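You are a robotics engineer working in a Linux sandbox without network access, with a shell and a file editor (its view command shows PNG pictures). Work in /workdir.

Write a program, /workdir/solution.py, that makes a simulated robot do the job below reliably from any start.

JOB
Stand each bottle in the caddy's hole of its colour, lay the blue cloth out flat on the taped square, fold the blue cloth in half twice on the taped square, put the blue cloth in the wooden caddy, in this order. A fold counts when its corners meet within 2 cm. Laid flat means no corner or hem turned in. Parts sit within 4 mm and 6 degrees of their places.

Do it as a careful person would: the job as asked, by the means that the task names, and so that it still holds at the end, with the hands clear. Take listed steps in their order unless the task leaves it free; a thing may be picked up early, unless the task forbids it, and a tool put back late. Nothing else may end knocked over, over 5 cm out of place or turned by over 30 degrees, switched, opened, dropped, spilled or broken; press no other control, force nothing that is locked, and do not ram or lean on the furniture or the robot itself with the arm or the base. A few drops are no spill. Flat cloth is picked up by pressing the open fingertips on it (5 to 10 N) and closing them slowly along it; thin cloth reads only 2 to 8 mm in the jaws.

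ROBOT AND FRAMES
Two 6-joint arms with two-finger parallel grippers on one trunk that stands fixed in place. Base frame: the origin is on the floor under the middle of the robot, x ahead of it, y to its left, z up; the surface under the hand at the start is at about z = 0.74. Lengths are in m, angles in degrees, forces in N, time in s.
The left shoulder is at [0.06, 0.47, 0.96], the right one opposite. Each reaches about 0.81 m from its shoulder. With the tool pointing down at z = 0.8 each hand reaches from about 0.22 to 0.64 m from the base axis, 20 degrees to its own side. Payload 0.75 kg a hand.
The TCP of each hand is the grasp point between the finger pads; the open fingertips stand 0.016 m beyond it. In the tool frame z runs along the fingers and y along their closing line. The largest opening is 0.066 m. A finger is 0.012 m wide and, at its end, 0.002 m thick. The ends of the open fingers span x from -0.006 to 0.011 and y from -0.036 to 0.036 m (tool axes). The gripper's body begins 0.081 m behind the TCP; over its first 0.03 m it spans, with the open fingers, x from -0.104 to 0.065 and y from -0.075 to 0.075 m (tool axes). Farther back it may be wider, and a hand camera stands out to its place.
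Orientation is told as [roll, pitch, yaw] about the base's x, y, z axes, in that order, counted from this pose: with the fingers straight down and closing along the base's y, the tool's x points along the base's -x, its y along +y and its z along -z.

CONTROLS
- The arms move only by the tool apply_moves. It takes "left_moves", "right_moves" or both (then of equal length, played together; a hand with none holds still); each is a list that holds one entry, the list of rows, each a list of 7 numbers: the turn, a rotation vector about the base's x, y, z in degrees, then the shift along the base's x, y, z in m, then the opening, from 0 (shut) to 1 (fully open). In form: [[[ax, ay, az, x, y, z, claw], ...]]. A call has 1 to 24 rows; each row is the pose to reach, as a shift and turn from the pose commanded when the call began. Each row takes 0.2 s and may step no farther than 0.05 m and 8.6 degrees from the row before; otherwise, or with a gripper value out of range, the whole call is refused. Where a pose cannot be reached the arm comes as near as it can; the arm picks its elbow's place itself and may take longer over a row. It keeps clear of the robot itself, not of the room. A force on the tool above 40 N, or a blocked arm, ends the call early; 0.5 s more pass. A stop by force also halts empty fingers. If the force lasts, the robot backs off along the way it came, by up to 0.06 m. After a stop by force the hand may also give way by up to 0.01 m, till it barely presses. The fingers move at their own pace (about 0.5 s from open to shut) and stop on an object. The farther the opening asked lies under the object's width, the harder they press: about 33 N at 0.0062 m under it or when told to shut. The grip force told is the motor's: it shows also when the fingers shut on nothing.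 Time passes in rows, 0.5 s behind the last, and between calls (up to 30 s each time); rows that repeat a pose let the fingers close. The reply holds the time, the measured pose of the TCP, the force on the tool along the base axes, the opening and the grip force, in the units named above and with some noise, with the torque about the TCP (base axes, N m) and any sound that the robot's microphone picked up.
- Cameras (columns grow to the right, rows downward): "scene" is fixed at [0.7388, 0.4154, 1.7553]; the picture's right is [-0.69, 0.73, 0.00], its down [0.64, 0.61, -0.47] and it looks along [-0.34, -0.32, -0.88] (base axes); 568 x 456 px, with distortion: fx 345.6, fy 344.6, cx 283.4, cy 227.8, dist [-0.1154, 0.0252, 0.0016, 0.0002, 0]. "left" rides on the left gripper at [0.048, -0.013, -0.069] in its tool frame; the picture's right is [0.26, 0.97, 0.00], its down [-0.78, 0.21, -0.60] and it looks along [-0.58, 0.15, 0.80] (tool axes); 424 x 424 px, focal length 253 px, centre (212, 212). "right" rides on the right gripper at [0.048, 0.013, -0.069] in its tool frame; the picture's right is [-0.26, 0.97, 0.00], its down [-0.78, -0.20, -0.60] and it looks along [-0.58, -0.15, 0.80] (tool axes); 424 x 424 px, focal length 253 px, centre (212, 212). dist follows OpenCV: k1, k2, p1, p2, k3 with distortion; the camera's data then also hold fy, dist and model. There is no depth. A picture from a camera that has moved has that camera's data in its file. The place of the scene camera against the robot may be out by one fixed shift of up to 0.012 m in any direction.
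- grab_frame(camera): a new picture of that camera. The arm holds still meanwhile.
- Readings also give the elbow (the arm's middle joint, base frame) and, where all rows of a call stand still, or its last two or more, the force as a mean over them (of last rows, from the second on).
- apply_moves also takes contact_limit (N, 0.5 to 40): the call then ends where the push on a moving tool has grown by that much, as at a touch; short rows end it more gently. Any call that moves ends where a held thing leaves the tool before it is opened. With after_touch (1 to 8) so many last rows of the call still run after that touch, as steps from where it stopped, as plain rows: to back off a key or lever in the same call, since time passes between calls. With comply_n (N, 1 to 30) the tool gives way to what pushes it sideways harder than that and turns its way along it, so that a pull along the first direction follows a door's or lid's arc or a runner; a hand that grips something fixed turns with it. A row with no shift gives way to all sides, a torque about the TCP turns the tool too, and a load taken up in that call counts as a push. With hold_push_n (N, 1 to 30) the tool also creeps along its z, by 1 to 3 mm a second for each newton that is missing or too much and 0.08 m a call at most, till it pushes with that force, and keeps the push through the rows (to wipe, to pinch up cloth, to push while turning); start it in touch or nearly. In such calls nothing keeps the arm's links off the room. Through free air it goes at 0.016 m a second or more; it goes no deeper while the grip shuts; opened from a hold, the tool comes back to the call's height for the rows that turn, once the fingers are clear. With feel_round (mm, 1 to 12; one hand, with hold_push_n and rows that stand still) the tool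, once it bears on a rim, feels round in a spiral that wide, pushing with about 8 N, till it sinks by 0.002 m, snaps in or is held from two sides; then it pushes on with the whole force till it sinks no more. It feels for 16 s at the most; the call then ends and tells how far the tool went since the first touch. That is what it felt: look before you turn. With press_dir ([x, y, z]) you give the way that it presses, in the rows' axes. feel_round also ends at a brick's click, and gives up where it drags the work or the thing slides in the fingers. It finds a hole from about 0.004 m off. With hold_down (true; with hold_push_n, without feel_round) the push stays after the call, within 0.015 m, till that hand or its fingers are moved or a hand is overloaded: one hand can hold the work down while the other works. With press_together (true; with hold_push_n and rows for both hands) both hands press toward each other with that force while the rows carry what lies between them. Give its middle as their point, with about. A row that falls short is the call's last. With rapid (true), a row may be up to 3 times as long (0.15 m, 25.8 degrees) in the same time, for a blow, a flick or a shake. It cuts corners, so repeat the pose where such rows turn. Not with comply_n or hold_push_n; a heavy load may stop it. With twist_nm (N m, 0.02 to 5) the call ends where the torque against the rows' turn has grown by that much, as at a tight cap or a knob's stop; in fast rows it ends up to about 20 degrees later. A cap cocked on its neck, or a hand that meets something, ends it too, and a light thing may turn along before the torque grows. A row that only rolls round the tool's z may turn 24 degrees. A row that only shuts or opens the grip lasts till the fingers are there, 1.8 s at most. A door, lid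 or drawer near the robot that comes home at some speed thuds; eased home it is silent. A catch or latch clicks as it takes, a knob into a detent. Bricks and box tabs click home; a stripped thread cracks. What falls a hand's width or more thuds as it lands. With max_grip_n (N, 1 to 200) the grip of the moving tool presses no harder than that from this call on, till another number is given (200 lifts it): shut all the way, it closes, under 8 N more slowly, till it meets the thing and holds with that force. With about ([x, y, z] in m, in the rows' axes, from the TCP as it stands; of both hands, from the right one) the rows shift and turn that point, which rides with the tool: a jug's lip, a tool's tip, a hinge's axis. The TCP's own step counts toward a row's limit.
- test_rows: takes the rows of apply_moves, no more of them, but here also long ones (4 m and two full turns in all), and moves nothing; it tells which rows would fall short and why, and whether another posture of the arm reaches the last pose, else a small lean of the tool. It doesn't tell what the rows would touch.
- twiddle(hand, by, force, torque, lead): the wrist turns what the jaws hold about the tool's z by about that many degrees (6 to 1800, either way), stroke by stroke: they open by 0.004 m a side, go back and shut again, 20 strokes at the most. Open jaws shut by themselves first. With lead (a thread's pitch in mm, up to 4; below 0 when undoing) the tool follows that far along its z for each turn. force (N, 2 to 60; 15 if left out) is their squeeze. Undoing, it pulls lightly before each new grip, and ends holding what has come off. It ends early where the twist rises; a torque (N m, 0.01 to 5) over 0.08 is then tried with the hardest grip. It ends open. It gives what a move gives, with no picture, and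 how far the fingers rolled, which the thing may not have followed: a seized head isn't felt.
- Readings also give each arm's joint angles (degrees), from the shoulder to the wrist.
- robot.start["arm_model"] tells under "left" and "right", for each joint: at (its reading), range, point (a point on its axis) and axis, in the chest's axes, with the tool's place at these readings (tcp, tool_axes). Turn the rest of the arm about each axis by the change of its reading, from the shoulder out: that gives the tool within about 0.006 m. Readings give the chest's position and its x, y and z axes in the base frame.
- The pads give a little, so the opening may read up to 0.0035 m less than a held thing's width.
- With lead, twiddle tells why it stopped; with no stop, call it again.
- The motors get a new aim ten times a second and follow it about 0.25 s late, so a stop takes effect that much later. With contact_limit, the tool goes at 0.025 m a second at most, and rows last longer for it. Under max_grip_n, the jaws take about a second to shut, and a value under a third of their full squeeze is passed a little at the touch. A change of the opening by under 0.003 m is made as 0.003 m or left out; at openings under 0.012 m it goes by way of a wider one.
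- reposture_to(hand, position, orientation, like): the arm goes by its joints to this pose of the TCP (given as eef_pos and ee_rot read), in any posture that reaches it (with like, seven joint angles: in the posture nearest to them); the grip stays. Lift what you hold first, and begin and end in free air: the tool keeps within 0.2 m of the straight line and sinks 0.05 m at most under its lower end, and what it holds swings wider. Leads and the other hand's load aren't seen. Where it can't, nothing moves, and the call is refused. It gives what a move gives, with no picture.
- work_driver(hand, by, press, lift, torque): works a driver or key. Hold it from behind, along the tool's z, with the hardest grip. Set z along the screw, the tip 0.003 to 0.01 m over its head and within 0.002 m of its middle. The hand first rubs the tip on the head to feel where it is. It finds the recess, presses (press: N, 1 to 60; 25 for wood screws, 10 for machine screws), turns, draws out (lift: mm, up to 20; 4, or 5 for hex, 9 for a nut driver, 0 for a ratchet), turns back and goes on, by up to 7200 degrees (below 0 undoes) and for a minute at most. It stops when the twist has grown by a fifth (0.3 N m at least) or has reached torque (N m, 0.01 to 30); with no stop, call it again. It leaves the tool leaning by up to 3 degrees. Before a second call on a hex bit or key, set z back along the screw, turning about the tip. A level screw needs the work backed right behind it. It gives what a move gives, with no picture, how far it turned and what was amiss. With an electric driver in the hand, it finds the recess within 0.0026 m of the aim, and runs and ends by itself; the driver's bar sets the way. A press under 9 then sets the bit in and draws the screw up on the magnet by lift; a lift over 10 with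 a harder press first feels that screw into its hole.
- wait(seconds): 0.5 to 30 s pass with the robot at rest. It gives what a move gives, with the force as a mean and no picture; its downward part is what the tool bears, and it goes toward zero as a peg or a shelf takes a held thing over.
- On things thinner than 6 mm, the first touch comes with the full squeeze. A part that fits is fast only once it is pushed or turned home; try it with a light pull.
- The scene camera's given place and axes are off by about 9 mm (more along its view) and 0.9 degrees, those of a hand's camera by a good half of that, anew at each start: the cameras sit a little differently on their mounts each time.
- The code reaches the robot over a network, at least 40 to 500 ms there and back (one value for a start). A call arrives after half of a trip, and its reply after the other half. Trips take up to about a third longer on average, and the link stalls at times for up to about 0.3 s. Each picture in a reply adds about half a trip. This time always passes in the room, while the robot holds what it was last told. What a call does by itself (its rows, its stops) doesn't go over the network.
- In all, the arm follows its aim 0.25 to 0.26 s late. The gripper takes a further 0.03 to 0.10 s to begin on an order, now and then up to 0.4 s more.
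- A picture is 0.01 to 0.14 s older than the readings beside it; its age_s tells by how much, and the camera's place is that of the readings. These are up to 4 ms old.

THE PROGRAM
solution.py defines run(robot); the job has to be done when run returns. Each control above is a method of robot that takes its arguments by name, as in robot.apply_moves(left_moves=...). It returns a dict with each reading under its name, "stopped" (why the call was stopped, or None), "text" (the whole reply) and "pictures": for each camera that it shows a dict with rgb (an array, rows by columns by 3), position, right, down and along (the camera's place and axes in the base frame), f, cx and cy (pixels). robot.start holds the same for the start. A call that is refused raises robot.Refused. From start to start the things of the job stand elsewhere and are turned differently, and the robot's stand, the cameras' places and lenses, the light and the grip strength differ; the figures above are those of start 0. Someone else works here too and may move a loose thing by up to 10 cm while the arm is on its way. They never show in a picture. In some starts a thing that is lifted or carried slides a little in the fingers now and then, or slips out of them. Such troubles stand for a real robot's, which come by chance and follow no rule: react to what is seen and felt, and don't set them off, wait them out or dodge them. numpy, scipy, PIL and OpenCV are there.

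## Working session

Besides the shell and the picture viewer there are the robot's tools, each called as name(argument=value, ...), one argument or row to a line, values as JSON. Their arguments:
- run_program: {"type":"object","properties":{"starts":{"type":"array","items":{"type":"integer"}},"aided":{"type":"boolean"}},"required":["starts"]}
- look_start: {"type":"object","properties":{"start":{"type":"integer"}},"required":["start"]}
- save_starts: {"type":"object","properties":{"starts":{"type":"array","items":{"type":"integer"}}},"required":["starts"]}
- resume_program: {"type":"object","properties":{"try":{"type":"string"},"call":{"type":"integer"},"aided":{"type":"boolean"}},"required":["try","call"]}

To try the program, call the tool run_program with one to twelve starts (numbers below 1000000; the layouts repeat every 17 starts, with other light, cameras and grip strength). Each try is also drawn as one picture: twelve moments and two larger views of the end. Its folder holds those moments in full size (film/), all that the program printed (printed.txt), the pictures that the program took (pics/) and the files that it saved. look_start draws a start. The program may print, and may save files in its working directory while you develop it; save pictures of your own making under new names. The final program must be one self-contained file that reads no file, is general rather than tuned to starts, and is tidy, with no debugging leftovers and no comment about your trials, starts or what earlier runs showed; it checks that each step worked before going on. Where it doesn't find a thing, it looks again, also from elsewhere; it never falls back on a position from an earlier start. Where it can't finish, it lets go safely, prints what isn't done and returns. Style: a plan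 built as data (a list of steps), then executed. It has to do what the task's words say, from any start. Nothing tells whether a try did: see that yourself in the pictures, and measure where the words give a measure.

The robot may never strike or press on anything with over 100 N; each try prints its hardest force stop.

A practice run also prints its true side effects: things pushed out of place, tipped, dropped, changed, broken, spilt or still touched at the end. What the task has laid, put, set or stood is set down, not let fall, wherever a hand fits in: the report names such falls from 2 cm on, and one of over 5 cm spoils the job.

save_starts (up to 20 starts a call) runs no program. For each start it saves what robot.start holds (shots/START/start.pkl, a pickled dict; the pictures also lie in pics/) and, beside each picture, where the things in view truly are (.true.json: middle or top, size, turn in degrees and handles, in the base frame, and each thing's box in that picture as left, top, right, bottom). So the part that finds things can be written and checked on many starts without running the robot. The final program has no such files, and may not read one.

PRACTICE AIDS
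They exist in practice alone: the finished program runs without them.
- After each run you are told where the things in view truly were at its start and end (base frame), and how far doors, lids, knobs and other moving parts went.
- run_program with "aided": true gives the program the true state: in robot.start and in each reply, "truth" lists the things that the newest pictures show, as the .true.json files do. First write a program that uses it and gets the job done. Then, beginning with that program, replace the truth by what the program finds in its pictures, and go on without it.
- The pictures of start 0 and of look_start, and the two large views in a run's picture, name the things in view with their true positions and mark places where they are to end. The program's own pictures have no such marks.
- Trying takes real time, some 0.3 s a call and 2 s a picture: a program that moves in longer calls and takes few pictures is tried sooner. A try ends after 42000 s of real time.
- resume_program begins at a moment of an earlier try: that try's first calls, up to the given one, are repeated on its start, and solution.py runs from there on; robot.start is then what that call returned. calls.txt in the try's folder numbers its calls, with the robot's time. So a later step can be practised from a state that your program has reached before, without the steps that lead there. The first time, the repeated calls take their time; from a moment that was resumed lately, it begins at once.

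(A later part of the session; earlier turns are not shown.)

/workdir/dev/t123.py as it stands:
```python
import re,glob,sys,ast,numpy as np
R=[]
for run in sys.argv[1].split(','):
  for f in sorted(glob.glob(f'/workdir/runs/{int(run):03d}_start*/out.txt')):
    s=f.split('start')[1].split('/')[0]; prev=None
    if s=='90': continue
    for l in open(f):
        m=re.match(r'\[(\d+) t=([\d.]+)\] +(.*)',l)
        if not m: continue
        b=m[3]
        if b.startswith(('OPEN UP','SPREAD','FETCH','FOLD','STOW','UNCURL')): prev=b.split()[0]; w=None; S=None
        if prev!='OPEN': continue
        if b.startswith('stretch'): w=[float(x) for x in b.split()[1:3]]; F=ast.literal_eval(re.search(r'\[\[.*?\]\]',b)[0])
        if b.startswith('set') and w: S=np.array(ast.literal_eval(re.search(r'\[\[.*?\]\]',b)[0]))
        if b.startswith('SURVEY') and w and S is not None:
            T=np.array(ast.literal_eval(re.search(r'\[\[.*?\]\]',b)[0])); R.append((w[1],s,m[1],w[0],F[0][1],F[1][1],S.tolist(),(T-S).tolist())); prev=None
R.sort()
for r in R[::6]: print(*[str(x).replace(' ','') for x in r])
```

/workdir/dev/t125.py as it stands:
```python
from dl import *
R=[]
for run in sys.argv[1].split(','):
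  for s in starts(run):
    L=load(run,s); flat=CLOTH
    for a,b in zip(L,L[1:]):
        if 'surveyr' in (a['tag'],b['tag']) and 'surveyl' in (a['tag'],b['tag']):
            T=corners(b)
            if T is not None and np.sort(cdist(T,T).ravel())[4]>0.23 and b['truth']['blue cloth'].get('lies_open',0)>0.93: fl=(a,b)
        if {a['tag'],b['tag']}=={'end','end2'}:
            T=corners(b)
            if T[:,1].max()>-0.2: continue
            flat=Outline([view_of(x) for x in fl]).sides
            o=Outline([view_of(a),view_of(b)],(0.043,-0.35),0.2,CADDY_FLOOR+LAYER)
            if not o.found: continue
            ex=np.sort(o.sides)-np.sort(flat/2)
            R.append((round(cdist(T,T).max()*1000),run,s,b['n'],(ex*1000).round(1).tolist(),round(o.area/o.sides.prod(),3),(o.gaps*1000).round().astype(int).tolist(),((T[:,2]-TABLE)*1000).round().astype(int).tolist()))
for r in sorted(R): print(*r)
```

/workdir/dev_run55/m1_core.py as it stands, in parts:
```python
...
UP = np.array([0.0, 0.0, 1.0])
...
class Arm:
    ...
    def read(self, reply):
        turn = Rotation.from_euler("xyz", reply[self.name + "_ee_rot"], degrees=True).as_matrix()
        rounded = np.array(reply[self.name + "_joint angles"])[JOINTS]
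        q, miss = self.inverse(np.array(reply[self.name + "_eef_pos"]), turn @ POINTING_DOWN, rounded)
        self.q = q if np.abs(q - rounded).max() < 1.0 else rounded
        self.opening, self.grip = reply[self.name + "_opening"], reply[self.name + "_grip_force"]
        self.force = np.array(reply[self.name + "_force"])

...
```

```bash
cd /workdir/dev; cat m3_see_cloth.py; cat devlog.py
```

```text
# ---------------------------------------------------------------- seeing the cloth

CLOTH = np.array([0.256, 0.274])
HEAP_AREA, STRIDE, LAYER = 0.006, 0.002, 0.002


def blueness(view):
    """Per pixel: about 1 on the blue cloth, 0 or less on the table and the other things."""
    red, green, blue = np.moveaxis(view.log - view.grey, -1, 0)
    return np.minimum(blue - red, 2.6 * (blue - green))


def side_of(points):
    """The line through a stretch of outline, its direction from first to last, and how much it wavers."""
    line = fit_line(points)
    way = np.array([line[1], -line[0]])
    return line, way * np.sign(way @ (points[-1] - points[0]) + 1e-12), float(np.std(points @ line[:2]))


class Vertex:
    """A pointed place of an outline, with the ways along its two sides."""

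    def __init__(self, points, index):
        self.index = index
        sides = [side_of(points[(index + sign * np.arange(3, 18)) % len(points)]) for sign in (-1, 1)]
        self.ways = np.array([side[1] for side in sides])
        self.angle = (heading(self.ways[0]) - heading(self.ways[1])) % 360
        self.outward = -along(heading(self.ways[1]) + self.angle / 2)
        self.apex = crossing(sides[0][0], sides[1][0])
        self.blunt = float(np.linalg.norm(points - self.apex, axis=1).min())
        self.waver = sides[0][2] + sides[1][2]
        self.place = self.apex if self.blunt < 0.005 else points[index]

    @property
    def unlike_corner(self):
        """Below about 2 for a corner of the cloth that lies free."""
        return abs(self.angle - 88) / 15 + max(0.0, self.blunt - 0.0015) / 0.0015 + self.waver / 0.0012


class Outline:
    """The cloth's outline on the table, anticlockwise, as far as all the views agree on it."""

    def __init__(self, views, centre=(0.0, 0.0), reach=0.32, height=LAYER):
        cell = reach / 250
        run = np.arange(-250, 251) * cell
        places = at(np.asarray(centre)[:2] + np.stack(np.meshgrid(run, run), -1), height)
        blue = np.full(places.shape[:2], np.inf)
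        for view in views:
            shade, clear = np.moveaxis(view.sample(np.dstack([blueness(view), view.clear]), places), -1, 0)
            blue = np.where(clear > 0.99, np.minimum(blue, shade), blue)
        unseen = np.isinf(blue)
        unseen[[0, -1]] = unseen[:, [0, -1]] = True
        mask = cv2.morphologyEx((~unseen & (blue > 0.27)).astype(np.uint8), cv2.MORPH_CLOSE, np.ones((3, 3), np.uint8))
        contours = cv2.findContours(mask, cv2.RETR_EXTERNAL, cv2.CHAIN_APPROX_NONE)[0]
        contour = max(contours, key=cv2.contourArea, default=None)
        self.area = 0.0 if contour is None else cv2.contourArea(contour) * cell ** 2
        self.found, self.vertices = self.area > 0.0008, []
        if not self.found:
            return
        moments = cv2.moments(contour)
        self.centre = places[0, 0, :2] + cell * np.array([moments["m10"], moments["m01"]]) / moments["m00"]
        ring = gaussian_filter1d(contour[::-1, 0].astype(float), 0.0012 / cell, axis=0, mode="wrap")
        lengths = np.r_[0, np.cumsum(np.linalg.norm(np.diff(ring, axis=0), axis=1))] * cell
        ring = np.stack([np.interp(np.arange(0, lengths[-1], STRIDE), lengths, column) for column in ring.T], -1)
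        self.points = places[0, 0, :2] + cell * ring
        self.true_edge = read_pixels(cv2.dilate(unseen.astype(np.float32), np.ones((5, 5), np.uint8)), ring) < 0.01
        back, on = np.roll(self.points, 10, 0) - self.points, np.roll(self.points, -10, 0) - self.points
        angles = np.degrees(np.arctan2(back[:, 1], back[:, 0]) - np.arctan2(on[:, 1], on[:, 0])) % 360
        pointed = (angles < 145) & (angles == minimum_filter1d(angles, 19, mode="wrap"))
        pointed &= minimum_filter1d(self.true_edge, 21, mode="wrap")
        self.vertices = [Vertex(self.points, index) for index in np.flatnonzero(pointed)]

    def depth(self, place):
        """How far a place lies inside the outline; below zero outside it."""
        return cv2.pointPolygonTest(self.points.astype(np.float32) * 1000, tuple(1000 * float(x) for x in place[:2]), True) / 1000

    def hems(self):
        """(doubt, corner, corner) for the pairs of vertices that may be the two ends of one hem, anticlockwise."""
        found = []
        for first, second in permutations(self.vertices, 2):
            chord, length = second.place - first.place, dist(second.place, first.place)
            aims = abs(wrap(heading(first.ways[1]) - heading(chord))) + abs(wrap(heading(second.ways[0]) - heading(-chord)))
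            stretch = np.roll(self.points, -first.index, 0)[:(second.index - first.index) % len(self.points) + 1]
            bulge = np.abs((stretch - first.place) @ along(heading(chord) - 90)).max()
            misfit = max(0.0, CLOTH[0] - length) / 0.02 + max(0.0, length - CLOTH[1]) / 0.005
            flaws = sorted(min(vertex.unlike_corner, 5.0) for vertex in (first, second))
            doubt = aims / 18 + min(bulge, 0.04) / 0.025 + misfit + flaws[0] / 1.5 + flaws[1] / 4
            if doubt < 7.5:
                found.append((doubt, first, second))
        return found

    @cached_property
    def box(self):
        """The near right, far right, far left and near left corner of the smallest rectangle around the outline."""
        corners = cv2.boxPoints(cv2.minAreaRect(self.points.astype(np.float32) * 1000)).astype(float) / 1000
        return np.array(sorted(corners, key=lambda corner: (heading(corner - corners.mean(0)) + 180) % 360))

    @property
    def sides(self):
        """The box's length away from the robot, and across."""
        return np.linalg.norm(self.box[[1, 3]] - self.box[0], axis=1)

    @property
    def skew(self):
        return heading(self.box[1] - self.box[0])

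    @property
    def gaps(self):
        """How far the box's corners lie off the cloth."""
        return np.array([-self.depth(corner) for corner in self.box])

    def apex(self, index):
        """Where the cloth's corner at that corner of the box would be if it lay flat, and the way it points."""
        offsets, lines = self.points - self.box[index], []
        ways = unit(self.box[[index - 1, index - 3]] - self.box[index])
        for way in ways:
            run, aside = offsets @ way, np.abs(offsets @ along(heading(way) + 90))
            hem = self.points[(run > 0.04) & (run < 0.12) & (aside < 0.035)]
            if len(hem) < 10:
                return self.box[index], -unit(ways.sum(0))
            lines.append(fit_line(hem))
        return crossing(*lines), -unit(ways.sum(0))

    def flaw(self, index, view):
        """By how much the corner at that corner of the box is turned in or stands up. view: one from low across the cloth."""
        apex, outward = self.apex(index)
        blunt, low = max(0.0, -self.depth(apex)), Outline([view], apex, 0.1)
        if not low.found or not low.true_edge.any():
            return blunt
        beyond = ((low.points[low.true_edge] - apex) @ outward).max() + 0.6 * blunt
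        return max(blunt, beyond * (view.p[2] - TABLE) / ((apex - view.p[:2]) @ outward) + LAYER)

    def is_spread(self, slack):
        """Whether the outline is as long and as wide as the whole cloth, and fills its box."""
        return (np.sort(self.sides) > CLOTH - slack).all() and self.area > (0.965 - 4 * slack) * self.sides.prod()

    def is_mostly_on_square(self):
        return self.area > HEAP_AREA and np.abs(self.centre).max() < SQUARE_HALF.min()

    def is_on_square(self):
        return (np.abs(self.points).max(0) < SQUARE_HALF + 0.005).all() and abs(self.skew) < 12
# ---------------------------------------------------------------- development harness (not in the final program)
import os, pickle, re, time, traceback
np.set_printoptions(suppress=True, linewidth=200, precision=4)
START = int((re.findall(r"start(\d+)", os.getcwd()) or [0])[-1])
OUT = open("out.txt", "w") if "runs" in os.getcwd() else None
SPY = None
TUNE = dict(pics=False, low=False)

def close_up(cloth, corner, tag):
    hand, yaw = ("left", -45) if tag == "corner" else ("right", -100)
    cloth.rig.move(leg(**{hand: to(at(corner + 0.012 * along(yaw), 0.09), tool(yaw), 1.0)}), leg(**{hand: to()}))
    cloth.rig.look(hand, tag)

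def say(*a):
    print(f"[{SPY.n} t={SPY.t}]" if SPY else "", *a, file=OUT, flush=True)

class Spy:
    def __init__(self, robot):
        global SPY
        SPY = self
        self.robot, self.start, self.Refused = robot, robot.start, robot.Refused
        self.n, self.t, self.truth, self.log, self.calls, self.tag = 0, 0, robot.start.get("truth"), [], [], ""
        self.last, self.origin, self.known, self.rig = robot.start, np.array([0.432, 0, 0]), {}, None
        self.note(robot.start)
    def note(self, r):
        if "left_eef_pos" in r: self.last, self.t = r, r["t"]
        for x in r.get("truth") or []:
            self.known[x["name"] + (" top" if "top" in x else "")] = x
            if x["name"] == "taped square": self.origin = np.array([*x["top"][:2], 0])
    def __getattr__(self, name):
        def call(**k):
            r = getattr(self.robot, name)(**k)
            self.n += 1
            self.note(r)
            self.calls.append((name, k, {a: b for a, b in r.items() if a != "pictures"}))
            if r.get("stopped"): say("STOPPED", r["stopped"])
            extra = [l for l in r.get("text", "").split("\n") if name != "grab_frame" and l and not l.startswith(("t:", "left_", "right_", "chest", "left joints", "right joints"))]
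            if extra: say("   ", extra)
            return r
        return call
    def cloth(self):
        c = self.known.get("blue cloth")
        return None if c is None else np.array(c["own_corners"]) - self.origin
    def save(self):
        pickle.dump(self.log, open("log.pkl", "wb"))
        pickle.dump(dict(start=self.start, calls=self.calls), open("calls.pkl", "wb"))

_look = Rig.look
def logged_look(self, camera, tag=""):
    view = _look(self, camera)
    if SPY:
        SPY.rig = self
        state = {k: v for k, v in view.__dict__.items() if k in ("p", "R", "focal", "centre", "lens", "tool")}
        SPY.log.append(dict(n=SPY.n, t=SPY.t, cam=camera, tag=tag or SPY.tag, jpg=cv2.imencode(".jpg", view.rgb, [cv2.IMWRITE_JPEG_QUALITY, 96, cv2.IMWRITE_JPEG_SAMPLING_FACTOR, cv2.IMWRITE_JPEG_SAMPLING_FACTOR_444])[1], view=state, clear=np.packbits(view.clear > 0.5),
                            truth=dict(SPY.known), origin=SPY.origin, hands={h: (*a.pose(), a.opening) for h, a in self.arms.items()},
                            cal=(self.calibration.errors, self.calibration.evidence, self.calibration.information.astype(np.float64), self.calibration.rough_stand)))
    return view
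Rig.look = logged_look

def show(rig, tag, *hands):
    for h in hands or HANDS:
        a = rig.arms[h]; p, R = a.pose()
        say(tag, h, "p", p, "miss mm", np.round((p - a.aim[0]) * 1000, 1), "deg", round(turn_between(R, a.aim[1]), 1), "F", a.force, "op", a.opening)

def truth_of(colour, place):
    x = SPY.known.get(colour + " squeeze bottle")
    return None if x is None or place is None else (np.round((place - (np.array(x["centre"]) - SPY.origin)[:2]) * 1000, 1).tolist(), round(x["centre"][2] - 0.794, 4), x["tilt"])

def report_bottles(b):
    c = SPY.known.get("wooden caddy")
    say("BOTTLES caddy", np.round(b.caddy.middle, 4), round(b.caddy.yaw, 1), "".join(k[0] for k in b.caddy.colours), "true", c and np.array(c["centre"]) - SPY.origin - [0.0825, 0, 0], "stood", {k: truth_of(k, b.caddy.hole(k)) for k in b.stood}, "loose", {k: truth_of(k, p) for k, p in b.loose.items()})

def cloth_mm():
    C = SPY.cloth()
    return None if C is None else np.round((C - at([0, 0])) * 1000).astype(int).tolist()

def report_cloth(o):
    SPY.log[-1]["tag"], SPY.log[-2]["tag"] = "surveyr", "surveyl"
    say("SURVEY open", SPY.known.get("blue cloth", {}).get("lies_open"), cloth_mm(), "area", round(o.area / 0.265 ** 2, 2), o.found and [np.round(np.array(x) * k).astype(int).tolist() for x, k in zip((o.sides, o.skew, o.gaps), (1000, 1, 1000))])

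def report_corners(o, views, flaws):
    C, out = SPY.cloth(), []
    for k in range(4):
        apex, outward = o.apex(k)
        i = int(np.argmin(np.linalg.norm(C[:, :2] - o.box[k], axis=1))) if C is not None else 0
        out.append(dict(flaw=round(flaws[k] * 1000), blunt=round(-o.depth(apex) * 1000), **({} if C is None else dict(back=round(float((apex - C[i, :2]) @ outward) * 1000), z=round((C[i, 2] - TABLE) * 1000)))))
    say("CORNERS", *(tuple(x.values()) for x in out))

def report_hold(pinch):
    C = SPY.cloth()
    say("   hold", pinch.hand, "op", round(pinch.arm.opening * 1000, 1), "grip", pinch.arm.grip, "corners at", None if C is None else np.round(np.linalg.norm(C - pinch.arm.pose()[0], axis=1) * 1000).astype(int).tolist())

def harness(body):
    def run(robot):
        spy = Spy(robot)
        t = time.time()
        try:
            body(spy)
        except Exception:
            say(traceback.format_exc()); print("EXCEPTION")
        finally:
            say("real seconds", round(time.time() - t)); spy.save()
    return run

def resumed(robot, folder, call):
    """A rig and its parts as they were at that call of an earlier try."""
    old = pickle.load(open(f"/workdir/runs/{folder}/calls.pkl", "rb"))
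    log = [e for e in pickle.load(open(f"/workdir/runs/{folder}/log.pkl", "rb")) if e["n"] <= call]
    robot.start = old["start"]
    robot.known, robot.origin = dict(log[-1]["truth"]), log[-1]["origin"]
    rig = Rig(robot)
    cache = f"/workdir/tmp/cal_{folder}.pkl"
    cal = log[-1].get("cal") or (pickle.load(open(cache, "rb")) if os.path.exists(cache) else None)
    c = rig.calibration
    rig.square_found = True
    if cal:
        c.errors, c.evidence, c.information, c.rough_stand = cal
    else:
        c.rough_stand = np.r_[-robot.origin[:2], 0]
        for hand, arm in rig.arms.items():
            rig.calibrate_mount(arm, View(old["start"]["pictures"][hand]))
    reply = robot.wait(seconds=0.5)
    for arm in rig.arms.values():
        arm.read(reply); arm.resume(); arm.claw = min(1.0, arm.opening / JAW)
        if cal: arm.mount_known, arm.calibrations = True, 3
    if not cal:
        rig.get_bearings()
        pickle.dump((c.errors, c.evidence, c.information, c.rough_stand), open(cache, "wb"))
    bottles = Bottles(rig)
    bottles.caddy = Caddy((np.array(robot.known["wooden caddy"]["centre"]) - robot.origin)[:2] - [0.0825, 0], 0.0, ["black", "teal", "violet", "white"])
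    bottles.stood = set(COLOURS)
    return rig, bottles, Cloth(rig, bottles)

def spread_of(C=None):
    C = SPY.cloth() if C is None else C
    D = cdist(C, C) * 1000
    return np.round(D[np.triu_indices(4, 1)]).astype(int).tolist()
```

```bash
cd /workdir/dev; python3 t100.py 056; echo; python3 t108.py 056; echo; python3 t113.py 056; echo; python3 t125.py 056
```

```text
125 226 half[2, 5] l-8 w52  e-0.002 | sp 3.8 F13.0 arch 4.6 hang 25 => 11 0.25 [[142,131],-7,[4,7,8,6]]
126 290 half[5, 7] l-8 w52  e-0.002 | sp 3.2 F10.2 arch 13.6 arch 12.3 arch 12.3 ! => 192 0.37 [[132,216],-19,[9,10,9,15]]
126 414 half[4, 8] l-8 w52  e-0.001 | sp 3.2 F13.0 arch 4.6 hang 27 => 18 0.26 [[143,136],-2,[4,11,12,7]]
127 281 half[3, 6] l-8 w52  e-0.003 | sp 3.2 F12.8 arch 3.8 hang 30 => 24 0.25 [[133,142],-4,[6,10,8,9]]
128 228 half[6, 7] l-8 w52  e-0.002 | sp 3.3 F12.4 arch 4.3 hang 40 => 16 0.25 [[135,139],-5,[5,9,7,5]]
128 366 half[3, 9] l-8 w52  e-0.001 | sp 3.4 F8.5 arch 3.9 hang 36 => 23 0.26 [[137,141],-3,[9,12,9,8]]
129 215 half[7, 8] l-4 w52  e-0.002 | sp 3.4 F12.9 arch 4.2 hang 36 => 25 0.26 [[135,143],-2,[7,11,9,3]]
129 352 half[2, 5] l-8 w52  e-0. | sp 3.6 F13.2 arch 4.0 hang 32 => 18 0.25 [[142,130],-6,[3,8,8,6]]
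129 622 half[6, 8] l-8 w52  e-0.003 | sp 3.7 F12.5 arch 4.3 hang 40 => 16 0.25 [[143,132],-5,[4,9,9,6]]
131 283 half[6, 8] l-8 w52  e-0. | sp 3.2 F12.8 arch 4.3 hang 17 => 15 0.25 [[144,129],-6,[9,9,6,3]]
132 203 half[1, 8] l-8 w52  e-0.002 | sp 3.3 F11.5 arch 3.9 hang 37 => 25 0.26 [[143,140],-2,[16,10,9,12]]
132 307 half[3, 7] l-8 w52  e-0.002 | sp 3.0 F12.3 arch 2.7 arch 3.6 hang 74 => 50 0.27 [[142,153],-3,[17,11,26,28]]
133 288 half[7, 10] l-8 w52  e-0.002 | sp 3.1 F10.9 arch 10.9 arch 6.8 hang 33 => 33 0.25 [[145,131],-7,[16,8,8,9]]
133 495 half[4, 4] l-8 w52  e-0.002 | sp 3.9 F10.9 arch 4.2 hang 17 => 8 0.25 [[133,139],-5,[5,8,7,6]]
134 242 half[2, 4] l-8 w52  e-0.003 | sp 4.0 F10.5 arch 4.3 hang 17 => 12 0.26 [[135,139],-6,[5,9,6,6]]
135 230 half[5, 9] l-8 w52  e-0.002 | sp 4.2 F10.3 arch 7.6 arch 4.2 hang 49 => 30 0.25 [[141,134],-16,[9,7,9,11]]
135 422 half[1, 14] l-8 w52  e-0.002 | sp 3.4 F12.0 arch 4.2 hang 68 => 57 0.28 [[157,154],12,[8,22,34,31]]
136 337 half[4, 6] l-8 w52  e-0.002 | sp 3.0 F14.6 arch 4.2 hang 41 => 25 0.25 [[146,131],-10,[11,9,8,11]]
136 498 half[2, 6] l-8 w52  e-0.001 | sp 3.2 F13.7 arch 4.2 hang 21 => 10 0.25 [[143,129],-6,[4,9,7,7]]
137 382 half[5, 15] l-8 w52  e-0.003 | sp 3.4 F11.0 arch 3.8 hang 29 => 17 0.25 [[143,128],-5,[7,9,7,6]]
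137 629 half[3, 10] l-8 w52  e-0.001 | sp 3.4 F10.5 arch 3.2 hang 132 => 148 0.28 [[176,154],7,[18,24,21,58]]

4 056 133 473 [[4,-2,2,1],[-3,0,9,6]] [-1,2] [10,14,4,7] -23 98.7 -4
4 056 134 216 [[0,-2,9,6],[0,1,3,1]] [1,0] [6,5,3,8] -22 100.4 -1
5 056 125 201 [[0,-2,2,1],[0,-1,8,3]] [0,0] [7,4,4,6] -21 101.1 -5
5 056 129 327 [[0,-2,2,1],[2,-5,8,8]] [-1,4] [8,7,3,7] -22 101.3 1
6 056 127 256 [[2,-2,1,1],[0,-4,5,1]] [1,3] [11,7,4,7] -21 101.2 0
6 056 136 312 [[2,2,3,1],[-5,2,15,12]] [1,3] [10,5,4,10] -23 101.1 -6
6 056 136 474 [[-1,1,2,1],[-2,3,12,7]] [0,2] [9,6,4,8] -22 100.2 0
7 056 126 268 [[2,4,3,1],[-2,1,8,1]] [1,3] [9,9,5,8] -21 102.0 -6
7 056 128 203 [[0,-5,13,10],[1,-5,6,1]] [0,0] [11,5,3,5] -22 99.4 -2
7 056 132 281 [[0,2,8,1],[-2,-2,2,1]] [1,1] [8,5,6,8] -22 100.7 1
8 056 126 389 [[-1,4,2,1],[-2,-1,9,1]] [2,2] [9,7,4,6] -22 101.8 2
8 056 129 191 [[0,2,9,1],[-5,5,2,1]] [-1,2] [6,3,12,8] -19 98.6 4
8 056 129 597 [[1,-2,9,1],[0,-3,9,4]] [1,2] [11,8,4,7] -22 100.8 -3
8 056 131 259 [[0,5,3,1],[-1,0,9,1]] [0,1] [8,4,4,6] -21 100.7 -4
8 056 132 178 [[0,1,3,2],[0,-2,9,1]] [1,1] [6,6,2,6] -21 101.1 7
9 056 128 342 [[2,-8,13,9],[-1,-3,3,1]] [0,2] [9,5,3,7] -22 101.9 5
9 056 135 205 [[4,-3,4,3],[-5,-5,5,1]] [0,2] [9,8,4,7] -22 101.5 0
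10 056 133 263 [[4,-6,2,1],[-1,-10,2,1]] [2,3] [8,11,5,5] -23 103.0 -5
10 056 137 603 [[0,-3,10,1],[-3,-1,5,4]] [1,2] [10,8,3,6] -23 100.7 6
14 056 125 497 [[12,-7,3,3],[0,-11,13,4]] [-1,3] [14,16,4,4] -22 99.4 12
14 056 135 397 [[4,2,14,1],[0,1,2,1]] [0,1] [9,7,4,5] -24 100.9 5
15 056 137 357 [[1,-4,3,1],[0,-10,12,1]] [0,3] [8,8,3,6] -22 101.3 4
18 056 137 243 [[16,-7,7,3],[-1,-3,10,1]] [0,6] [12,10,3,6] -20 100.4 3
41 056 131 437 [[-1,22,7,1],[-35,-21,1,1]] [7,14] [15,8,19,23] -19 104.3 -2

8 8 056 133 495 z 6 None half [-1,2] [14] 0.944 | q [6,2] [5,8,7,6] 0.953 area 105.9 -5
10 8 056 136 498 z 7 None half [0,2] [9] 0.967 | q [6,1] [4,9,7,7] 0.947 area 101.5 -6
11 10 056 125 226 z 4 None half [0,0] [7] 0.975 | q [4,2] [4,6,8,6] 0.958 area 103.5 -6
12 10 056 134 242 z 12 None half [1,0] [8] 0.968 | q [6,1] [5,9,6,6] 0.956 area 104.0 -6
15 15 056 131 283 z 6 None half [0,1] [8] 0.974 | q [6,0] [9,9,7,3] 0.955 area 103.1 -6
16 12 056 128 228 z 14 None half [0,0] [11] 0.968 | q [7,0] [5,9,7,5] 0.954 area 103.4 -5
16 16 056 129 622 z 12 None half [1,2] [11] 0.958 | q [5,3] [4,8,8,6] 0.952 area 105.0 -5
17 16 056 137 382 z 9 None half [0,3] [8] 0.959 | q [6,-1] [7,9,7,6] 0.96 area 103.5 -5
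18 18 056 126 414 z 5 None half [2,2] [9] 0.967 | q [5,10] [4,11,11,7] 0.935 area 106.9 -2
18 18 056 129 352 z 6 None half [-1,4] [8] 0.97 | q [6,1] [4,8,8,6] 0.958 area 104.7 -6
23 19 056 128 366 z 13 None half [0,2] [9] 0.975 | q [9,3] [9,12,9,8] 0.934 area 105.9 -3
24 24 056 127 281 z 3 None half [1,3] [11] 0.961 | q [5,4] [6,9,8,9] 0.941 area 104.7 -4
25 15 056 129 215 z 21 None half [-1,2] [12] 0.953 | q [8,5] [7,11,8,3] 0.939 area 107.0 -2
25 24 056 132 203 z 7 None half [1,1] [6] 0.974 | q [15,2] [16,10,9,12] 0.913 area 106.9 -2
25 24 056 136 337 z 11 None half [1,3] [10] 0.961 | q [9,4] [12,9,7,11] 0.935 area 105.5 -11
30 29 056 135 230 z 8 None half [0,2] [9] 0.968 | q [2,6] [9,7,9,11] 0.94 area 103.3 -16
33 33 056 133 288 z 5 None half [2,3] [11] 0.96 | q [7,3] [16,8,8,8] 0.911 area 102.8 -7
50 50 056 132 307 z 5 None half [1,1] [8] 0.969 | q [14,14] [17,10,26,29] 0.859 area 108.2 -3
57 57 056 135 422 z 13 None half [0,1] [9] 0.971 | q [19,26] [8,22,34,31] 0.807 area 114.0 12

11 056 133 543 [3.0, -0.1] 0.956 [7, 9, 4, 2] [6, 6, 10, 13]
11 056 136 548 [0.6, 4.3] 0.961 [8, 5, 4, 2] [13, 6, 6, 15]
12 056 125 275 [2.2, 1.3] 0.963 [6, 5, 6, 3] [6, 12, 10, 9]
13 056 131 336 [0.3, 5.9] 0.933 [11, 4, 2, 8] [6, 14, 11, 10]
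13 056 134 291 [3.5, 0.5] 0.942 [8, 11, 5, 4] [19, 13, 9, 6]
15 056 128 279 [2.5, -1.3] 0.952 [8, 10, 3, 3] [19, 18, 9, 6]
16 056 137 433 [0.9, 3.2] 0.952 [10, 5, 5, 2] [13, 6, 8, 12]
17 056 129 401 [4.4, 1.1] 0.957 [5, 6, 7, 2] [6, 12, 10, 6]
18 056 127 330 [4.7, 1.7] 0.94 [11, 11, 7, 2] [10, 7, 6, 6]
18 056 129 672 [5.3, 1.9] 0.946 [9, 6, 6, 4] [9, 10, 19, 6]
```

```bash
cd /workdir/dev; python3 t86.py 055; python3 t100.py 055
```

```text
114 B@189 23 fe 24 O t 72 S 97 u 97 u 97 S 97 u 97 FLAT@500 F1[250] (9) F2[272] ((16)) STOW END15 |
      6 fe 13 O ! 30 O t 43 O t 45 S 97 FLAT@965 F1[474] (7) S ! 46 S ! 47 S 97 S 85 O t t t 97
115 ! B@162 7 fe 24 O ! 25 O t 69 S 98 FLAT@328 F1[211] (2) F2[229] ((12)) STOW END13 6 fe 27 O t 49 S 37 O t 97 FLAT@654 F1[403] (14) S ! 48 S 82 S 96 u 96 S 96 FLAT@839 F1[521] (9) F2[542] ((13)) END13 25 STOW END16 |
     
116 B@173 1 fe 24 O t 84 S 96 FLAT@338 F1[198] (10) F2[216] ((25)) O t 60 S 95 FLAT@554 F1[309] (8) S ! 48 S 43 S 86 S 97 u 96 FLAT@767 F1[435] (23) F2[456] ((30)) O ! 25 O ! 29 O t 41 O t 65 S 97 FLAT@1127 F1[621] (7) F2[641] ((29))
117 ! B@188 9 fe 20 O t 66 S 98 FLAT@346 F1[205] (10) F2[227] ((9)) STOW END9 |
      5 fe 33 O t 49 S ! 49 S ! 49 S 73 S 93 S 97 u 96 FLAT@797 F1[465] (17) F2[487] ((33)) O t 58 S 97 u 96 u 96 S ! 96 S 97 u 97 FLAT@1134 F1[653] (30) F2[674] ((19)) STOW END12 |
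     
118 ! B@166 8 fe 24 O ! 27 O t 48 O t 70 O t 46 S 49 O t 59 S 97 u 97 u 97 S 96 u 96 FLAT@689 F1[411] (21) F2[429] ((15)) STOW END16 5 fe 32 O ! 32 O t 41 O t t t 46 S 96 u 96
119 ! B@171 14 fe 29 O t 97 FLAT@286 F1[172] (13) S 97 FLAT@362 F1[219] (10) F2[239] ((12)) END12 25 STOW END13 |
      5 fe 21 O ! 23 O t 62 S 97 FLAT@708 F1[414] (9) F2[436] ((106)) O t t 97 u 97 u 97 S 97 u 98 u 97 FLAT@1067 F1[599] (22) S ! 47 S 57 S ! 57 S ! 57 O t 39
120 ! B@219 1 fe 19 O t 52 S ! 51 S 94 S 94 FLAT@473 F1[249] (15) F2[270] ((117)) O t t 57 S 96 u 96 u 97 FLAT@806 F1[407] (15) F2[429] ((31)) O t 61 S 76 S 90 S 97 FLAT@1150 F1[581] (12) F2[601] ((19))
121 ! B@184 13 fe 27 O t ! 34 O t t 98 u 97 u 96 S 96 u 97 FLAT@544 F1[287] (11) F2[306] ((15)) STOW END16 |
      6 fe 15 O t 59 S 97 u 97 u 96 FLAT@907 F1[473] (10) F2[495] ((15)) STOW END15 |
     
122 ! ! B@207 9 fe 34 O t 53 S 91 S 87 S 86 S 79 O t 45 O t 22 O t 34 O t 66 O t 69 fe 17 O t 63 O t t t t ! 38
123 ! B@176 5 fe 36 O t 62 O t 44 S ! 44 S 97 FLAT@427 F1[260] (4) S ! 48 S ! 48 S 96 u 98 FLAT@589 F1[355] (4) S ! 48 S ! 49 S 49 O t t 61 S 97 u 96 FLAT@883 F1[527] (9) S ! 47 S ! 47 S 57 O t 26 O t 51
124 ! B@166 15 fe 17 O ! 31 O t 53 S 96 O t 49 S 82 S 96 FLAT@509 F1[313] (15) S ! 45 S 83 S 98 FLAT@657 F1[404] (11) F2[422] ((22)) O t 69 S 82 S 97 FLAT@893 F1[535] (19) S 98 FLAT@974 F1[584] (4) F2[606] ((17)) END17 25 STOW END21 6 fe 21
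130 B@154 6 fe 19 O t 61 S 96 S ! 94 S 98 u 98 FLAT@407 F1[256] (7) F2[278] ((18)) STOW END12 6 fe 21 O t 61 S 97 FLAT@681 F1[418] (8) F2[438] ((17)) STOW END12 |
      5 fe 31 O t 49 O t 60 O t 48 O t 54 S 95
114 272 half[7, 9] l-8 w52  e-0.001 | sp 3.5 F8.8 arch 4.1 hang 20 => 16 0.25 [[143,131],-6,[3,10,8,4]]
115 229 half[1, 2] l-8 w52  e-0.002 | sp 3.2 F11.1 arch 4.0 hang 16 => 12 0.25 [[145,129],-6,[5,9,8,7]]
115 542 half[5, 9] l-8 w52  e-0.002 | sp 3.2 F9.3 arch 4.3 hang 23 => 13 0.25 [[140,131],-13,[5,10,5,7]]
116 216 half[7, 10] l-8 w52  e-0.001 | sp 3.1 F13.1 arch 4.3 hang 32 => 25 0.26 [[137,144],-8,[9,11,9,10]]
116 456 half[5, 23] l-8 w52  e-0. | sp 3.4 F11.2 arch 5.9 hang 38 => 30 0.26 [[135,145],-8,[12,14,5,7]]
116 641 half[5, 7] l-8 w52  e-0.001 | sp 3.4 F11.0 arch 4.0 hang 31 => 29 0.25 [[149,130],-14,[18,7,8,15]]
117 227 half[4, 10] l-8 w52  e-0.002 | sp 3.3 F11.2 arch 4.4 hang 29 => 9 0.25 [[142,128],-9,[4,7,5,4]]
117 487 half[4, 17] l-8 w52  e-0. | sp 4.0 F10.2 arch 4.0 hang 37 => 33 0.26 [[144,138],-5,[7,10,14,9]]
117 674 half[14, 30] l-8 w52  e-0. | sp 3.7 F9.3 arch 4.4 hang 41 => 19 0.26 [[146,129],-3,[8,9,7,4]]
118 429 half[3, 21] l-8 w52  e-0.004 | sp 3.2 F10.7 arch 4.1 hang 21 => 15 0.25 [[132,140],-12,[5,8,7,7]]
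119 239 half[2, 10] l-8 w52  e-0.003 | sp 4.0 F11.3 arch 4.0 hang 28 => 12 0.25 [[140,130],-15,[3,6,6,6]]
119 436 half[2, 9] l-8 w52  e-0.003 | sp 3.3 F11.0 arch 11.4 hang 130 => 106 0.28 [[173,145],1,[26,22,11,44]]
120 270 half[15, 15] l-8 w52  e-0.002 | sp 3.1 F10.0 arch 8.6 hang 139 => 117 0.3 [[181,161],-6,[36,39,6,45]]
120 429 half[4, 15] l-8 w52  e-0.001 | sp 3.1 F11.9 arch 3.9 hang 41 => 31 0.26 [[142,140],-7,[7,11,12,9]]
120 601 half[7, 12] l-8 w52  e-0.002 | sp 3.1 F12.7 arch 4.2 hang 23 => 19 0.26 [[137,139],-4,[6,9,9,8]]
121 306 half[4, 11] l-8 w52  e-0.001 | sp 3.5 F8.2 arch 4.2 hang 24 => 15 0.25 [[144,129],-8,[7,9,6,6]]
121 495 half[3, 10] l-8 w52  e-0.001 | sp 3.5 F13.3 arch 4.2 hang 46 => 15 0.25 [[144,130],-3,[4,10,8,8]]
124 422 half[7, 11] l-8 w52  e-0.001 | sp 3.1 F13.7 arch 4.3 hang 29 => 22 0.26 [[136,142],-8,[9,11,8,3]]
124 606 half[2, 4] l-8 w52  e-0.001 | sp 3.1 F10.2 arch 4.3 hang 25 => 17 0.25 [[141,130],-16,[5,7,6,6]]
130 278 half[6, 7] l0 w52  e-0.002 | sp 3.0 F10.9 arch 4.0 hang 34 => 18 0.25 [[134,138],0,[3,8,9,5]]
130 438 half[6, 8] l0 w52  e-0.001 | sp 3.0 F14.2 arch 4.6 hang 39 => 17 0.26 [[133,142],-1,[4,10,9,5]]
```

```bash
cd /workdir/dev; cat o.sh; for s in 128 133 135; do echo == $s; grep -h -E "OPEN UP|TRAIL|MISHAP|hold |FETCH|SURVEY" ../runs/056_start$s/out.txt | cut -c1-200 | grep -B3 -A1 "no tip" | cut -c1-190; done
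```

```text
#!/bin/bash
# o.sh folder [grep -v pattern]
grep -v "${2:-settle\|press}" /workdir/runs/$1/out.txt | sed -e 's/ t=[0-9.]*//; s/, /,/g; s/array//g; s/  */ /g; s/the commanded pose is now the measured one//; s/(the readings are from after the stop)//; s/lay the cloth flat on the square//' | grep -v "\['stop" | cut -c1-220
== 128
[391 t=784.5] SURVEY open 0.26 [[-96, 68, 12], [-102, 60, 13], [-104, 69, 3], [-88, 73, 1]] area 0.26 [[137, 141], -3, [9, 12, 9, 8]]
[391 t=784.5] OPEN UP right [ 0.02  -0.068] 2.8
[401 t=802.9]    hold right op 2.7 grip 17.4 corners at [152, 152, 161, 153]
[405 t=814.5] MISHAP lay the cloth flat on the square the trailing cloth shows no tip to take
[412 t=826.2] SURVEY open 0.24 [[0, -63, 10], [22, -65, 11], [14, -65, 1], [73, -121, 1]] area 0.22 [[128, 138], 0, [7, 17, 28, 10]]
[412 t=826.2] OPEN UP right [ 0.128 -0.179] 2.0
[422 t=844.5]    hold right op 4.2 grip 17.9 corners at [146, 134, 145, 65]
[426 t=856.8] MISHAP lay the cloth flat on the square the trailing cloth shows no tip to take
[433 t=868.7] SURVEY open 0.28 [[56, -33, 12], [43, -42, 10], [41, -48, 1], [86, -111, 1]] area 0.27 [[136, 157], -15, [11, 19, 10, 22]]
--
[452 t=902.9] SURVEY open 0.33 [[59, -25, 9], [37, -39, 12], [39, 54, 1], [45, -20, 1]] area 0.32 [[154, 167], 44, [10, 11, 12, 30]]
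[452 t=902.9] OPEN UP right [ 0.04 -0.16] 1.7
[462 t=922.3]    hold right op 4.3 grip 16.8 corners at [105, 91, 185, 114]
[466 t=935.6] MISHAP lay the cloth flat on the square the trailing cloth shows no tip to take
[473 t=947.5] SURVEY open 0.27 [[73, -53, 27], [71, -56, 27], [29, -29, 1], [84, -86, 1]] area 0.25 [[171, 140], -7, [46, 37, 9, 8]]
== 133
[321 t=540.9] SURVEY open 0.26 [[-103, 73, 5], [-78, 77, 1], [-110, 71, 2], [-110, 70, 5]] area 0.25 [[145, 131], -7, [16, 8, 8, 9]]
[321 t=540.9] OPEN UP left [0.035 0.056] 1.5
[331 t=555.9]    hold left op 3.1 grip 20.7 corners at [116, 97, 124, 122]
[335 t=566.7] MISHAP lay the cloth flat on the square the trailing cloth shows no tip to take
[342 t=577.1] SURVEY open 0.26 [[6, 229, 1], [21, 145, 1], [-14, 200, 1], [-1, 223, 4]] area 0.23 [[151, 132], -18, [25, 30, 17, 10]]
[342 t=577.1] OPEN UP left [0.129 0.176] 2.6
[354 t=595.5]    hold left op 2.9 grip 20.6 corners at [118, 92, 131, 123]
[358 t=606.5] MISHAP lay the cloth flat on the square the trailing cloth shows no tip to take
[365 t=616.8] SURVEY open 0.27 [[2, 218, 1], [28, 154, 1], [-15, 188, 1], [-1, 208, 6]] area 0.25 [[168, 131], -11, [21, 3, 28, 12]]
== 135
[264 t=426.4] SURVEY open 0.27 [[-82, 86, 8], [-59, 93, 1], [-83, 90, 6], [-87, 85, 8]] area 0.25 [[141, 134], -16, [9, 7, 9, 11]]
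[264 t=426.4] OPEN UP left [0.051 0.05 ] 1.4
[274 t=442.5]    hold left op 3.4 grip 15.7 corners at [115, 100, 119, 122]
[278 t=452.9] MISHAP lay the cloth flat on the square the trailing cloth shows no tip to take
[285 t=463.0] SURVEY open 0.26 [[-4, 184, 8], [53, 142, 1], [-6, 188, 6], [-5, 183, 6]] area 0.23 [[146, 126], 2, [6, 16, 13, 7]]
```

```bash
cd /workdir/dev; python3 t121.py 055 056 | tail -12; python3 t123.py 056 | tail -12; cat t40.py
```

```text
055 115 345 spread 0.49 [(6.9, [105, 87], [-4, -81])]
055 118 184 true-i 0.48 [(6.3, [-28, -23], [116, -199]), (7.2, [139, 162], [-25, 30])]
055 118 219 true-i 0.7 [(4.3, [167, 24], [-71, -76])]
055 118 632 spread 0.46 [(4.2, [105, 114], [11, -114])]
055 122 321 true-i 0.45 [(6.8, [138, 170], [-4, 21])]
055 122 442 true-i 0.66 [(4.1, [-61, 108], [120, -91]), (7.0, [145, 194], [-61, 108]), (7.3, [200, -9], [145, 194])]
055 122 539 true-i 0.63 [(6.3, [159, 90], [-56, -23])]
055 123 182 true-i 0.62 [(2.6, [-79, -33], [99, -219]), (2.7, [132, 135], [-79, -33])]
055 130 561 true-i 0.49 [(2.8, [125, 195], [-40, -17]), (3.7, [-40, -17], [134, -168]), (7.4, [125, 195], [-10, 37])]
055 130 603 true-i 0.6 [(2.8, [-37, 12], [181, -115]), (3.0, [109, 218], [-37, 12])]
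055 130 646 true-i 0.48 [(5.7, [135, 173], [-23, 21]), (6.2, [-25, -8], [112, -179]), (7.0, [135, 173], [-25, -8]), (7.5, [-23, 21], [112, -179])]
Counter({'spread': 25, 'small': 14, 'true-infeasible': 9, 'spread-false-while-true-infeasible': 2, 'none': 1, 'false-only': 1})
0.221 136 420 0.236 -21.9 21.0 [[124,-106,32],[-135,-68,7],[-86,174,1],[104,106,32]] [[7,-18,-30],[2,0,0],[-1,0,0],[63,1,-13]]
0.237 131 595 0.253 -22.6 22.2 [[-136,-143,1],[94,-114,45],[108,112,36],[-142,109,1]] [[0,0,0],[31,-13,-24],[17,11,-28],[0,0,0]]
0.282 126 361 0.292 -17.8 17.5 [[80,131,43],[-40,-84,1],[139,-96,1],[70,132,35]] [[-10,2,-29],[3,-22,0],[8,-14,1],[-12,-19,-32]]
0.343 133 419 0.355 -16.5 17.7 [[-121,-20,1],[30,163,24],[0,9,1],[36,-172,20]] [[-8,-7,0],[32,-36,-23],[3,-6,0],[10,-31,-19]]
0.359 131 180 0.361 -8.9 9.1 [[47,170,41],[-28,-13,1],[55,-174,27],[-101,11,16]] [[13,12,-22],[0,-2,0],[15,-13,-18],[0,-1,-1]]
0.364 125 159 0.369 -11.9 12.2 [[-5,2,1],[47,-176,50],[-112,-10,1],[50,173,27]] [[3,-20,0],[6,-53,-45],[-8,-36,0],[34,-38,-26]]
from dl import *
# t40.py run:start:n,n ... cols size  -> raw pictures
ims=[]
for a in sys.argv[1:-2]:
    r,s,ns=a.split(':'); L=load(r,s)
    for n in ns.split(','):
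        for e in L:
            if str(e['n'])==n or e['tag']==n:
                im=draw(e,'raw',f'{r}/{s}'); ims.append(cv2.resize(im,None,fx=2,fy=2,interpolation=cv2.INTER_CUBIC))
save(ims,int(sys.argv[-2]),int(sys.argv[-1]))
```

```bash
cd /workdir/dev; python3 - <<'E'
import re,glob
for f in sorted(glob.glob('../runs/056_*/out.txt')):
    L=open(f).read().split('\n')
    for i,l in enumerate(L):
        if 'FOLD 1' in l:
            out=[]; res=None
            for m in L[i+1:]:
                if 'FOLD 1' in m or 'OPEN UP' in m or 'SPREAD' in m or 'STOW' in m or 'FETCH' in m: break
                if 'CORNERS' in m and not out: out.append(m.split('CORNERS')[1])
                if 'FOLD 2' in m: out.append('F2')
                if 'hang' in m: out.append(re.findall(r'\[[\d, ]+\]$',m)[0])
            print(f[8:20], l.split()[0], *out)
E
```

```text
056_start125 [201  (7, 7, 2, 2) (3, 3, 89, 1) (4, 4, 94, 8) (6, 5, 2, 3) F2 [19, 17, 13, 11, 25, 17]
056_start125 [497  (14, 14, 6, 3) (25, 15, 75, 3) (10, 3, 88, 4) (9, 3, 0, 4)
056_start126 [268  (8, 8, 1, 1) (8, 8, 88, 3) (9, 5, 92, 1) (8, 8, 5, 8) F2
056_start126 [389  (8, 8, 0, 1) (8, 8, 90, 1) (4, 4, 91, 1) (8, 5, 2, 9) F2 [18, 14, 12, 16, 27, 19]
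056_start127 [256  (10, 10, 3, 1) (6, 6, 96, 1) (8, 3, 94, 1) (5, 5, 2, 1) F2 [12, 13, 27, 8, 30, 27]
056_start128 [203  (11, 10, 5, 13) (2, 2, 90, 13) (6, 2, 97, 6) (4, 3, -2, 1) F2 [10, 19, 40, 12, 37, 34]
056_start128 [342  (12, 7, 3, 13) (4, 4, 93, 13) (5, 1, 94, 1) (6, 6, 3, 1) F2 [17, 24, 36, 19, 34, 22]
056_start129 [191  (7, 6, 1, 1) (2, 1, 96, 9) (21, 11, 92, 1) (3, 2, -2, 2) F2 [36, 6, 14, 34, 32, 8]
056_start129 [327  (8, 8, 2, 1) (7, 7, 89, 1) (4, 4, 92, 8) (7, 4, 0, 8) F2 [26, 32, 17, 17, 20, 16]
056_start129 [597  (7, 7, 2, 9) (10, 10, 91, 9) (5, 5, 91, 9) (8, 6, 1, 4) F2 [12, 16, 34, 14, 34, 40]
056_start131 [259  (7, 7, 1, 1) (4, 4, 90, 1) (5, 5, 91, 1) (8, 4, 1, 9) F2 [16, 11, 12, 12, 17, 9]
056_start131 [437
056_start132 [178  (4, 4, -1, 3) (5, 5, 97, 2) (3, 1, 95, 1) (6, 4, 3, 1) F2 [22, 30, 35, 12, 37, 32]
056_start132 [281  (6, 6, 2, 1) (4, 4, 97, 8) (9, 4, 95, 1) (7, 7, 3, 2) F2 [28, 74, 55, 47, 28, 27]
056_start133 [263  (4, 4, 0, 1) (7, 7, 83, 2) (9, 3, 88, 1) (4, 4, 0, 1) F2 [17, 20, 22, 30, 33, 21]
056_start133 [473  (10, 10, 4, 1) (26, 2, 76, 2) (3, 3, 96, 6) (9, 5, 0, 9) F2 [6, 12, 17, 13, 16, 12]
056_start134 [216  (9, 3, -2, 9) (5, 5, 98, 6) (4, 2, 97, 1) (8, 8, 4, 3) F2 [13, 17, 16, 5, 5, 6]
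056_start135 [205  (9, 9, 4, 3) (7, 7, 85, 4) (11, 5, 88, 1) (6, 6, 4, 1) F2 [44, 24, 13, 31, 49, 21]
056_start135 [397  (12, 6, 1, 1) (7, 7, 89, 14) (3, 3, 89, 1) (4, 4, 1, 2) F2 [49, 68, 12, 21, 38, 58]
056_start136 [312  (8, 8, 2, 1) (6, 6, 92, 3) (5, 5, 91, 12) (16, 5, -1, 15) F2 [17, 28, 35, 15, 37, 41]
056_start136 [474  (6, 6, 1, 2) (7, 7, 89, 1) (5, 4, 92, 7) (14, 3, -3, 12) F2 [4, 21, 10, 19, 9, 21]
056_start137 [243  (13, 13, 5, 3) (13, 4, 71, 7) (6, 4, 94, 1) (7, 3, 0, 1)
056_start137 [357  (5, 5, 0, 1) (9, 9, 87, 3) (4, 0, 85, 1) (7, 4, 1, 1) F2 [26, 28, 28, 23, 29, 10]
056_start137 [603  (9, 9, 3, 10) (9, 9, 91, 10) (6, 3, 90, 4) (6, 5, 2, 5) F2 [20, 132, 112, 129, 111, 21]
```

```bash
cd /workdir/dev; ./o.sh 056_start132 | tail -42 | cut -c1-170; echo; ./o.sh 056_start127 | grep -E "OPEN|shut|MISHAP|SURVEY|shift" | tail -32 | cut -c1-170
```

```text
[417] SURVEY open 0.48 [[29,76,1],[-16,74,3],[59,-137,2],[-38,-19,1]] area 0.47 [[173,269],-1,[81,27,10,54]]
[417] hem 7.0 [ 0.062 -0.134] [0.106 0.126] (0.3,[24,16])
[417] hem 7.0 [-0.006 0.128] [ 0.062 -0.134] (0.0,[16,16])
[417] SPREAD 35 bite 0.028 sense -1 force 7.0 [([0.003,0.094]),([ 0.053,-0.1 ])]
[419] edge shift left [0.025]
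[419] MISHAP  the cloth's edge is not where it was
[423] SURVEY open 0.48 [[29,76,1],[-16,74,3],[59,-137,2],[-38,-19,1]] area 0.47 [[173,269],-1,[81,27,10,54]]
[423] hem 7.1 [ 0.063 -0.133] [0.104 0.128] (0.3,[16,24])
[423] hem 7.3 [-0.006 0.128] [ 0.063 -0.133] (0.0,[16,16])
[423] SPREAD 35 bite 0.028 sense -1 force 7.0 [([0.003,0.094]),([ 0.054,-0.1 ])]
[425] edge shift left [0.025]
[425] MISHAP  the cloth's edge is not where it was
[429] SURVEY open 0.48 [[29,76,1],[-16,74,3],[59,-137,2],[-38,-19,1]] area 0.47 [[173,269],-1,[81,27,10,54]]
[429] hem 7.0 [ 0.062 -0.133] [0.104 0.128] (0.3,[16,24])
[429] hem 7.1 [-0.006 0.127] [ 0.062 -0.133] (0.3,[16,24])
[429] SPREAD 35 bite 0.028 sense -1 force 7.0 [([0.003,0.093]),([ 0.053,-0.099])]
[431] edge shift left [0.025]
[431] MISHAP  the cloth's edge is not where it was
[435] SURVEY open 0.48 [[29,76,1],[-16,74,3],[59,-137,2],[-38,-19,1]] area 0.47 [[173,270],-1,[81,27,10,54]]
[435] hem 6.9 [-0.006 0.127] [ 0.062 -0.134] (0.0,[16,16])
[435] hem 7.2 [ 0.062 -0.134] [0.105 0.127] (0.3,[16,24])
[435] SPREAD 35 bite 0.028 sense -1 force 7.0 [([0.003,0.093]),([ 0.053,-0.1 ])]
[437] edge shift left [0.025]
[437] MISHAP  the cloth's edge is not where it was
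[441] SURVEY open 0.48 [[29,76,1],[-16,74,3],[59,-137,2],[-38,-19,1]] area 0.47 [[173,269],-1,[81,27,10,54]]
[441] OPEN UP right [ 0.062 -0.133] 1.6
[444] vertex shift right [-2.1 -1.2]
[451] shut right lean 0 op 2.1 grip 17.2 off [ 0.9 -0.3 0.4] slid [-0.4 2.2] F 13.8 12.8
[453] hold right op 2.1 grip 17.0 corners at [210,198,20,133]
[457] hold right op 2.1 grip 17.7 corners at [313,147,17,84]
[457] TRAIL 0.31 (([-0.072, 0.085]),0.313,94,1.3)
[459] vertex shift left [-0.6 -1. ]
[467] shut left lean 0 op 1.8 grip 16.7 off [-0.4 -0.4 0.8] slid [ 1. -1.4] F 14.5 10.0
[469] hold left op 1.8 grip 16.8 corners at [22,195,310,225]
[471] stretch 0.31 0.308 [[3.8,-6.1,2.1],[2.9,8.1,1.4]] [0.0018,0.0018]
[472] stretch 0.322 0.32 [[3.5,-9.3,2.7],[3.6,8.7,2.1]] [0.0018,0.0018]
[473] stretch 0.334 0.329 [[4.0,-9.0,3.1],[2.2,9.9,2.1]] [0.0018,0.0021]
[474] stretch 0.346 0.34 [[2.6,-11.4,3.5],[2.9,11.3,3.2]] [0.0018,0.0021]
[475] stretch 0.358 0.349 [[3.3,-12.2,3.6],[2.9,12.7,3.4]] [0.0021,0.0021]
[476] set [[63,161,51],[-85,-19,1],[60,-167,48],[-2,5,1]] [238,328,176,212,86,189] tilt [[-0.0,1.0],[-0.0,0.0]]
[480] SURVEY open 0.53 [[62,187,4],[-85,-16,1],[84,-179,16],[-3,9,1]] area 0.47 [[172,355],3,[104,8,11,117]]
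[481] real seconds 7748

[347] reshut [0.0096]
[348] shut right lean 0 op 6.6 grip 6.3 off [-0. 0.9 7.8] slid [-0.2 -0.5] F 22.4 3.0
[356] SURVEY open 0.19 [[101,-25,14],[98,-15,6],[89,-10,3],[92,-15,1]] area 0.17 [[138,103],32,[9,31,6,4]]
[356] OPEN UP right [ 0.126 -0.071] 2.6
[359] vertex shift right [2. 2.]
[368] shut right lean 24 op 0.0 grip 22.5 off [4. 3. 8.1] slid [0.1 1.7] F 13.2 13.1
[369] MISHAP  the fingers have not caught the cloth
[373] SURVEY open 0.21 [[88,-16,9],[87,-12,4],[75,-4,2],[69,-2,1]] area 0.19 [[141,107],36,[5,21,9,7]]
[373] OPEN UP right [ 0.117 -0.08 ] 1.7
[376] vertex shift right [ 2.2 -1.7]
[382] shut right lean 32 op 0.0 grip 24.1 off [4.4 2.6 8.1] slid [-1.7 4. ] F 9.6 9.9
[383] MISHAP  the fingers have not caught the cloth
[387] SURVEY open 0.21 [[81,-10,5],[73,0,4],[69,0,3],[64,1,1]] area 0.19 [[140,107],37,[4,18,6,7]]
[387] OPEN UP right [ 0.02 -0.164] 2.6
[390] vertex shift right [ 2.6 -2.1]
[395] shut right lean 0 op 0.0 grip 16.2 off [1.2 1.5 2.8] slid [2.2 1.2] F 12.1 12.1
[396] MISHAP  the fingers have not caught the cloth
[400] SURVEY open 0.21 [[72,-9,5],[65,2,5],[61,1,4],[56,2,1]] area 0.19 [[104,139],-48,[6,9,14,6]]
[400] OPEN UP right [ 0.026 -0.158] 3.2
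[403] vertex shift right [1.6 0. ]
[411] shut right lean 8 op 2.9 grip 18.2 off [2. 1.1 2.1] slid [0.2 2.4] F 10.2 14.0
[417] MISHAP  the trailing cloth shows no tip to take
[424] SURVEY open 0.26 [[-25,-138,1],[2,-98,1],[68,-26,5],[90,-22,3]] area 0.25 [[144,180],-40,[5,35,58,24]]
[424] OPEN UP right [ 0.021 -0.177] 3.2
[427] vertex shift right [-1.9 -0.6]
[432] shut right lean 0 op 3.5 grip 13.7 off [1.4 1.7 1.7] slid [0.8 0.5] F 10.4 15.6
[440] vertex shift left [-4.5 -0.8]
[445] shut left lean 24 op 0.0 grip 19.7 off [ 1.6 -1.4 2.3] slid [-1. -1.2] F 9.5 11.1
[453] vertex shift left [-2.6 0.2]
[461] shut left lean 32 op 0.0 grip 10.5 off [1. 1.1 2.1] slid [ 0.6 -0.3] F 11.6 15.9
[462] MISHAP  the fingers have not caught the cloth
[469] SURVEY open 0.31 [[49,-151,1],[72,-140,1],[-24,-83,3],[11,-4,2]] area 0.28 [[140,205],13,[74,8,25,12]]
```

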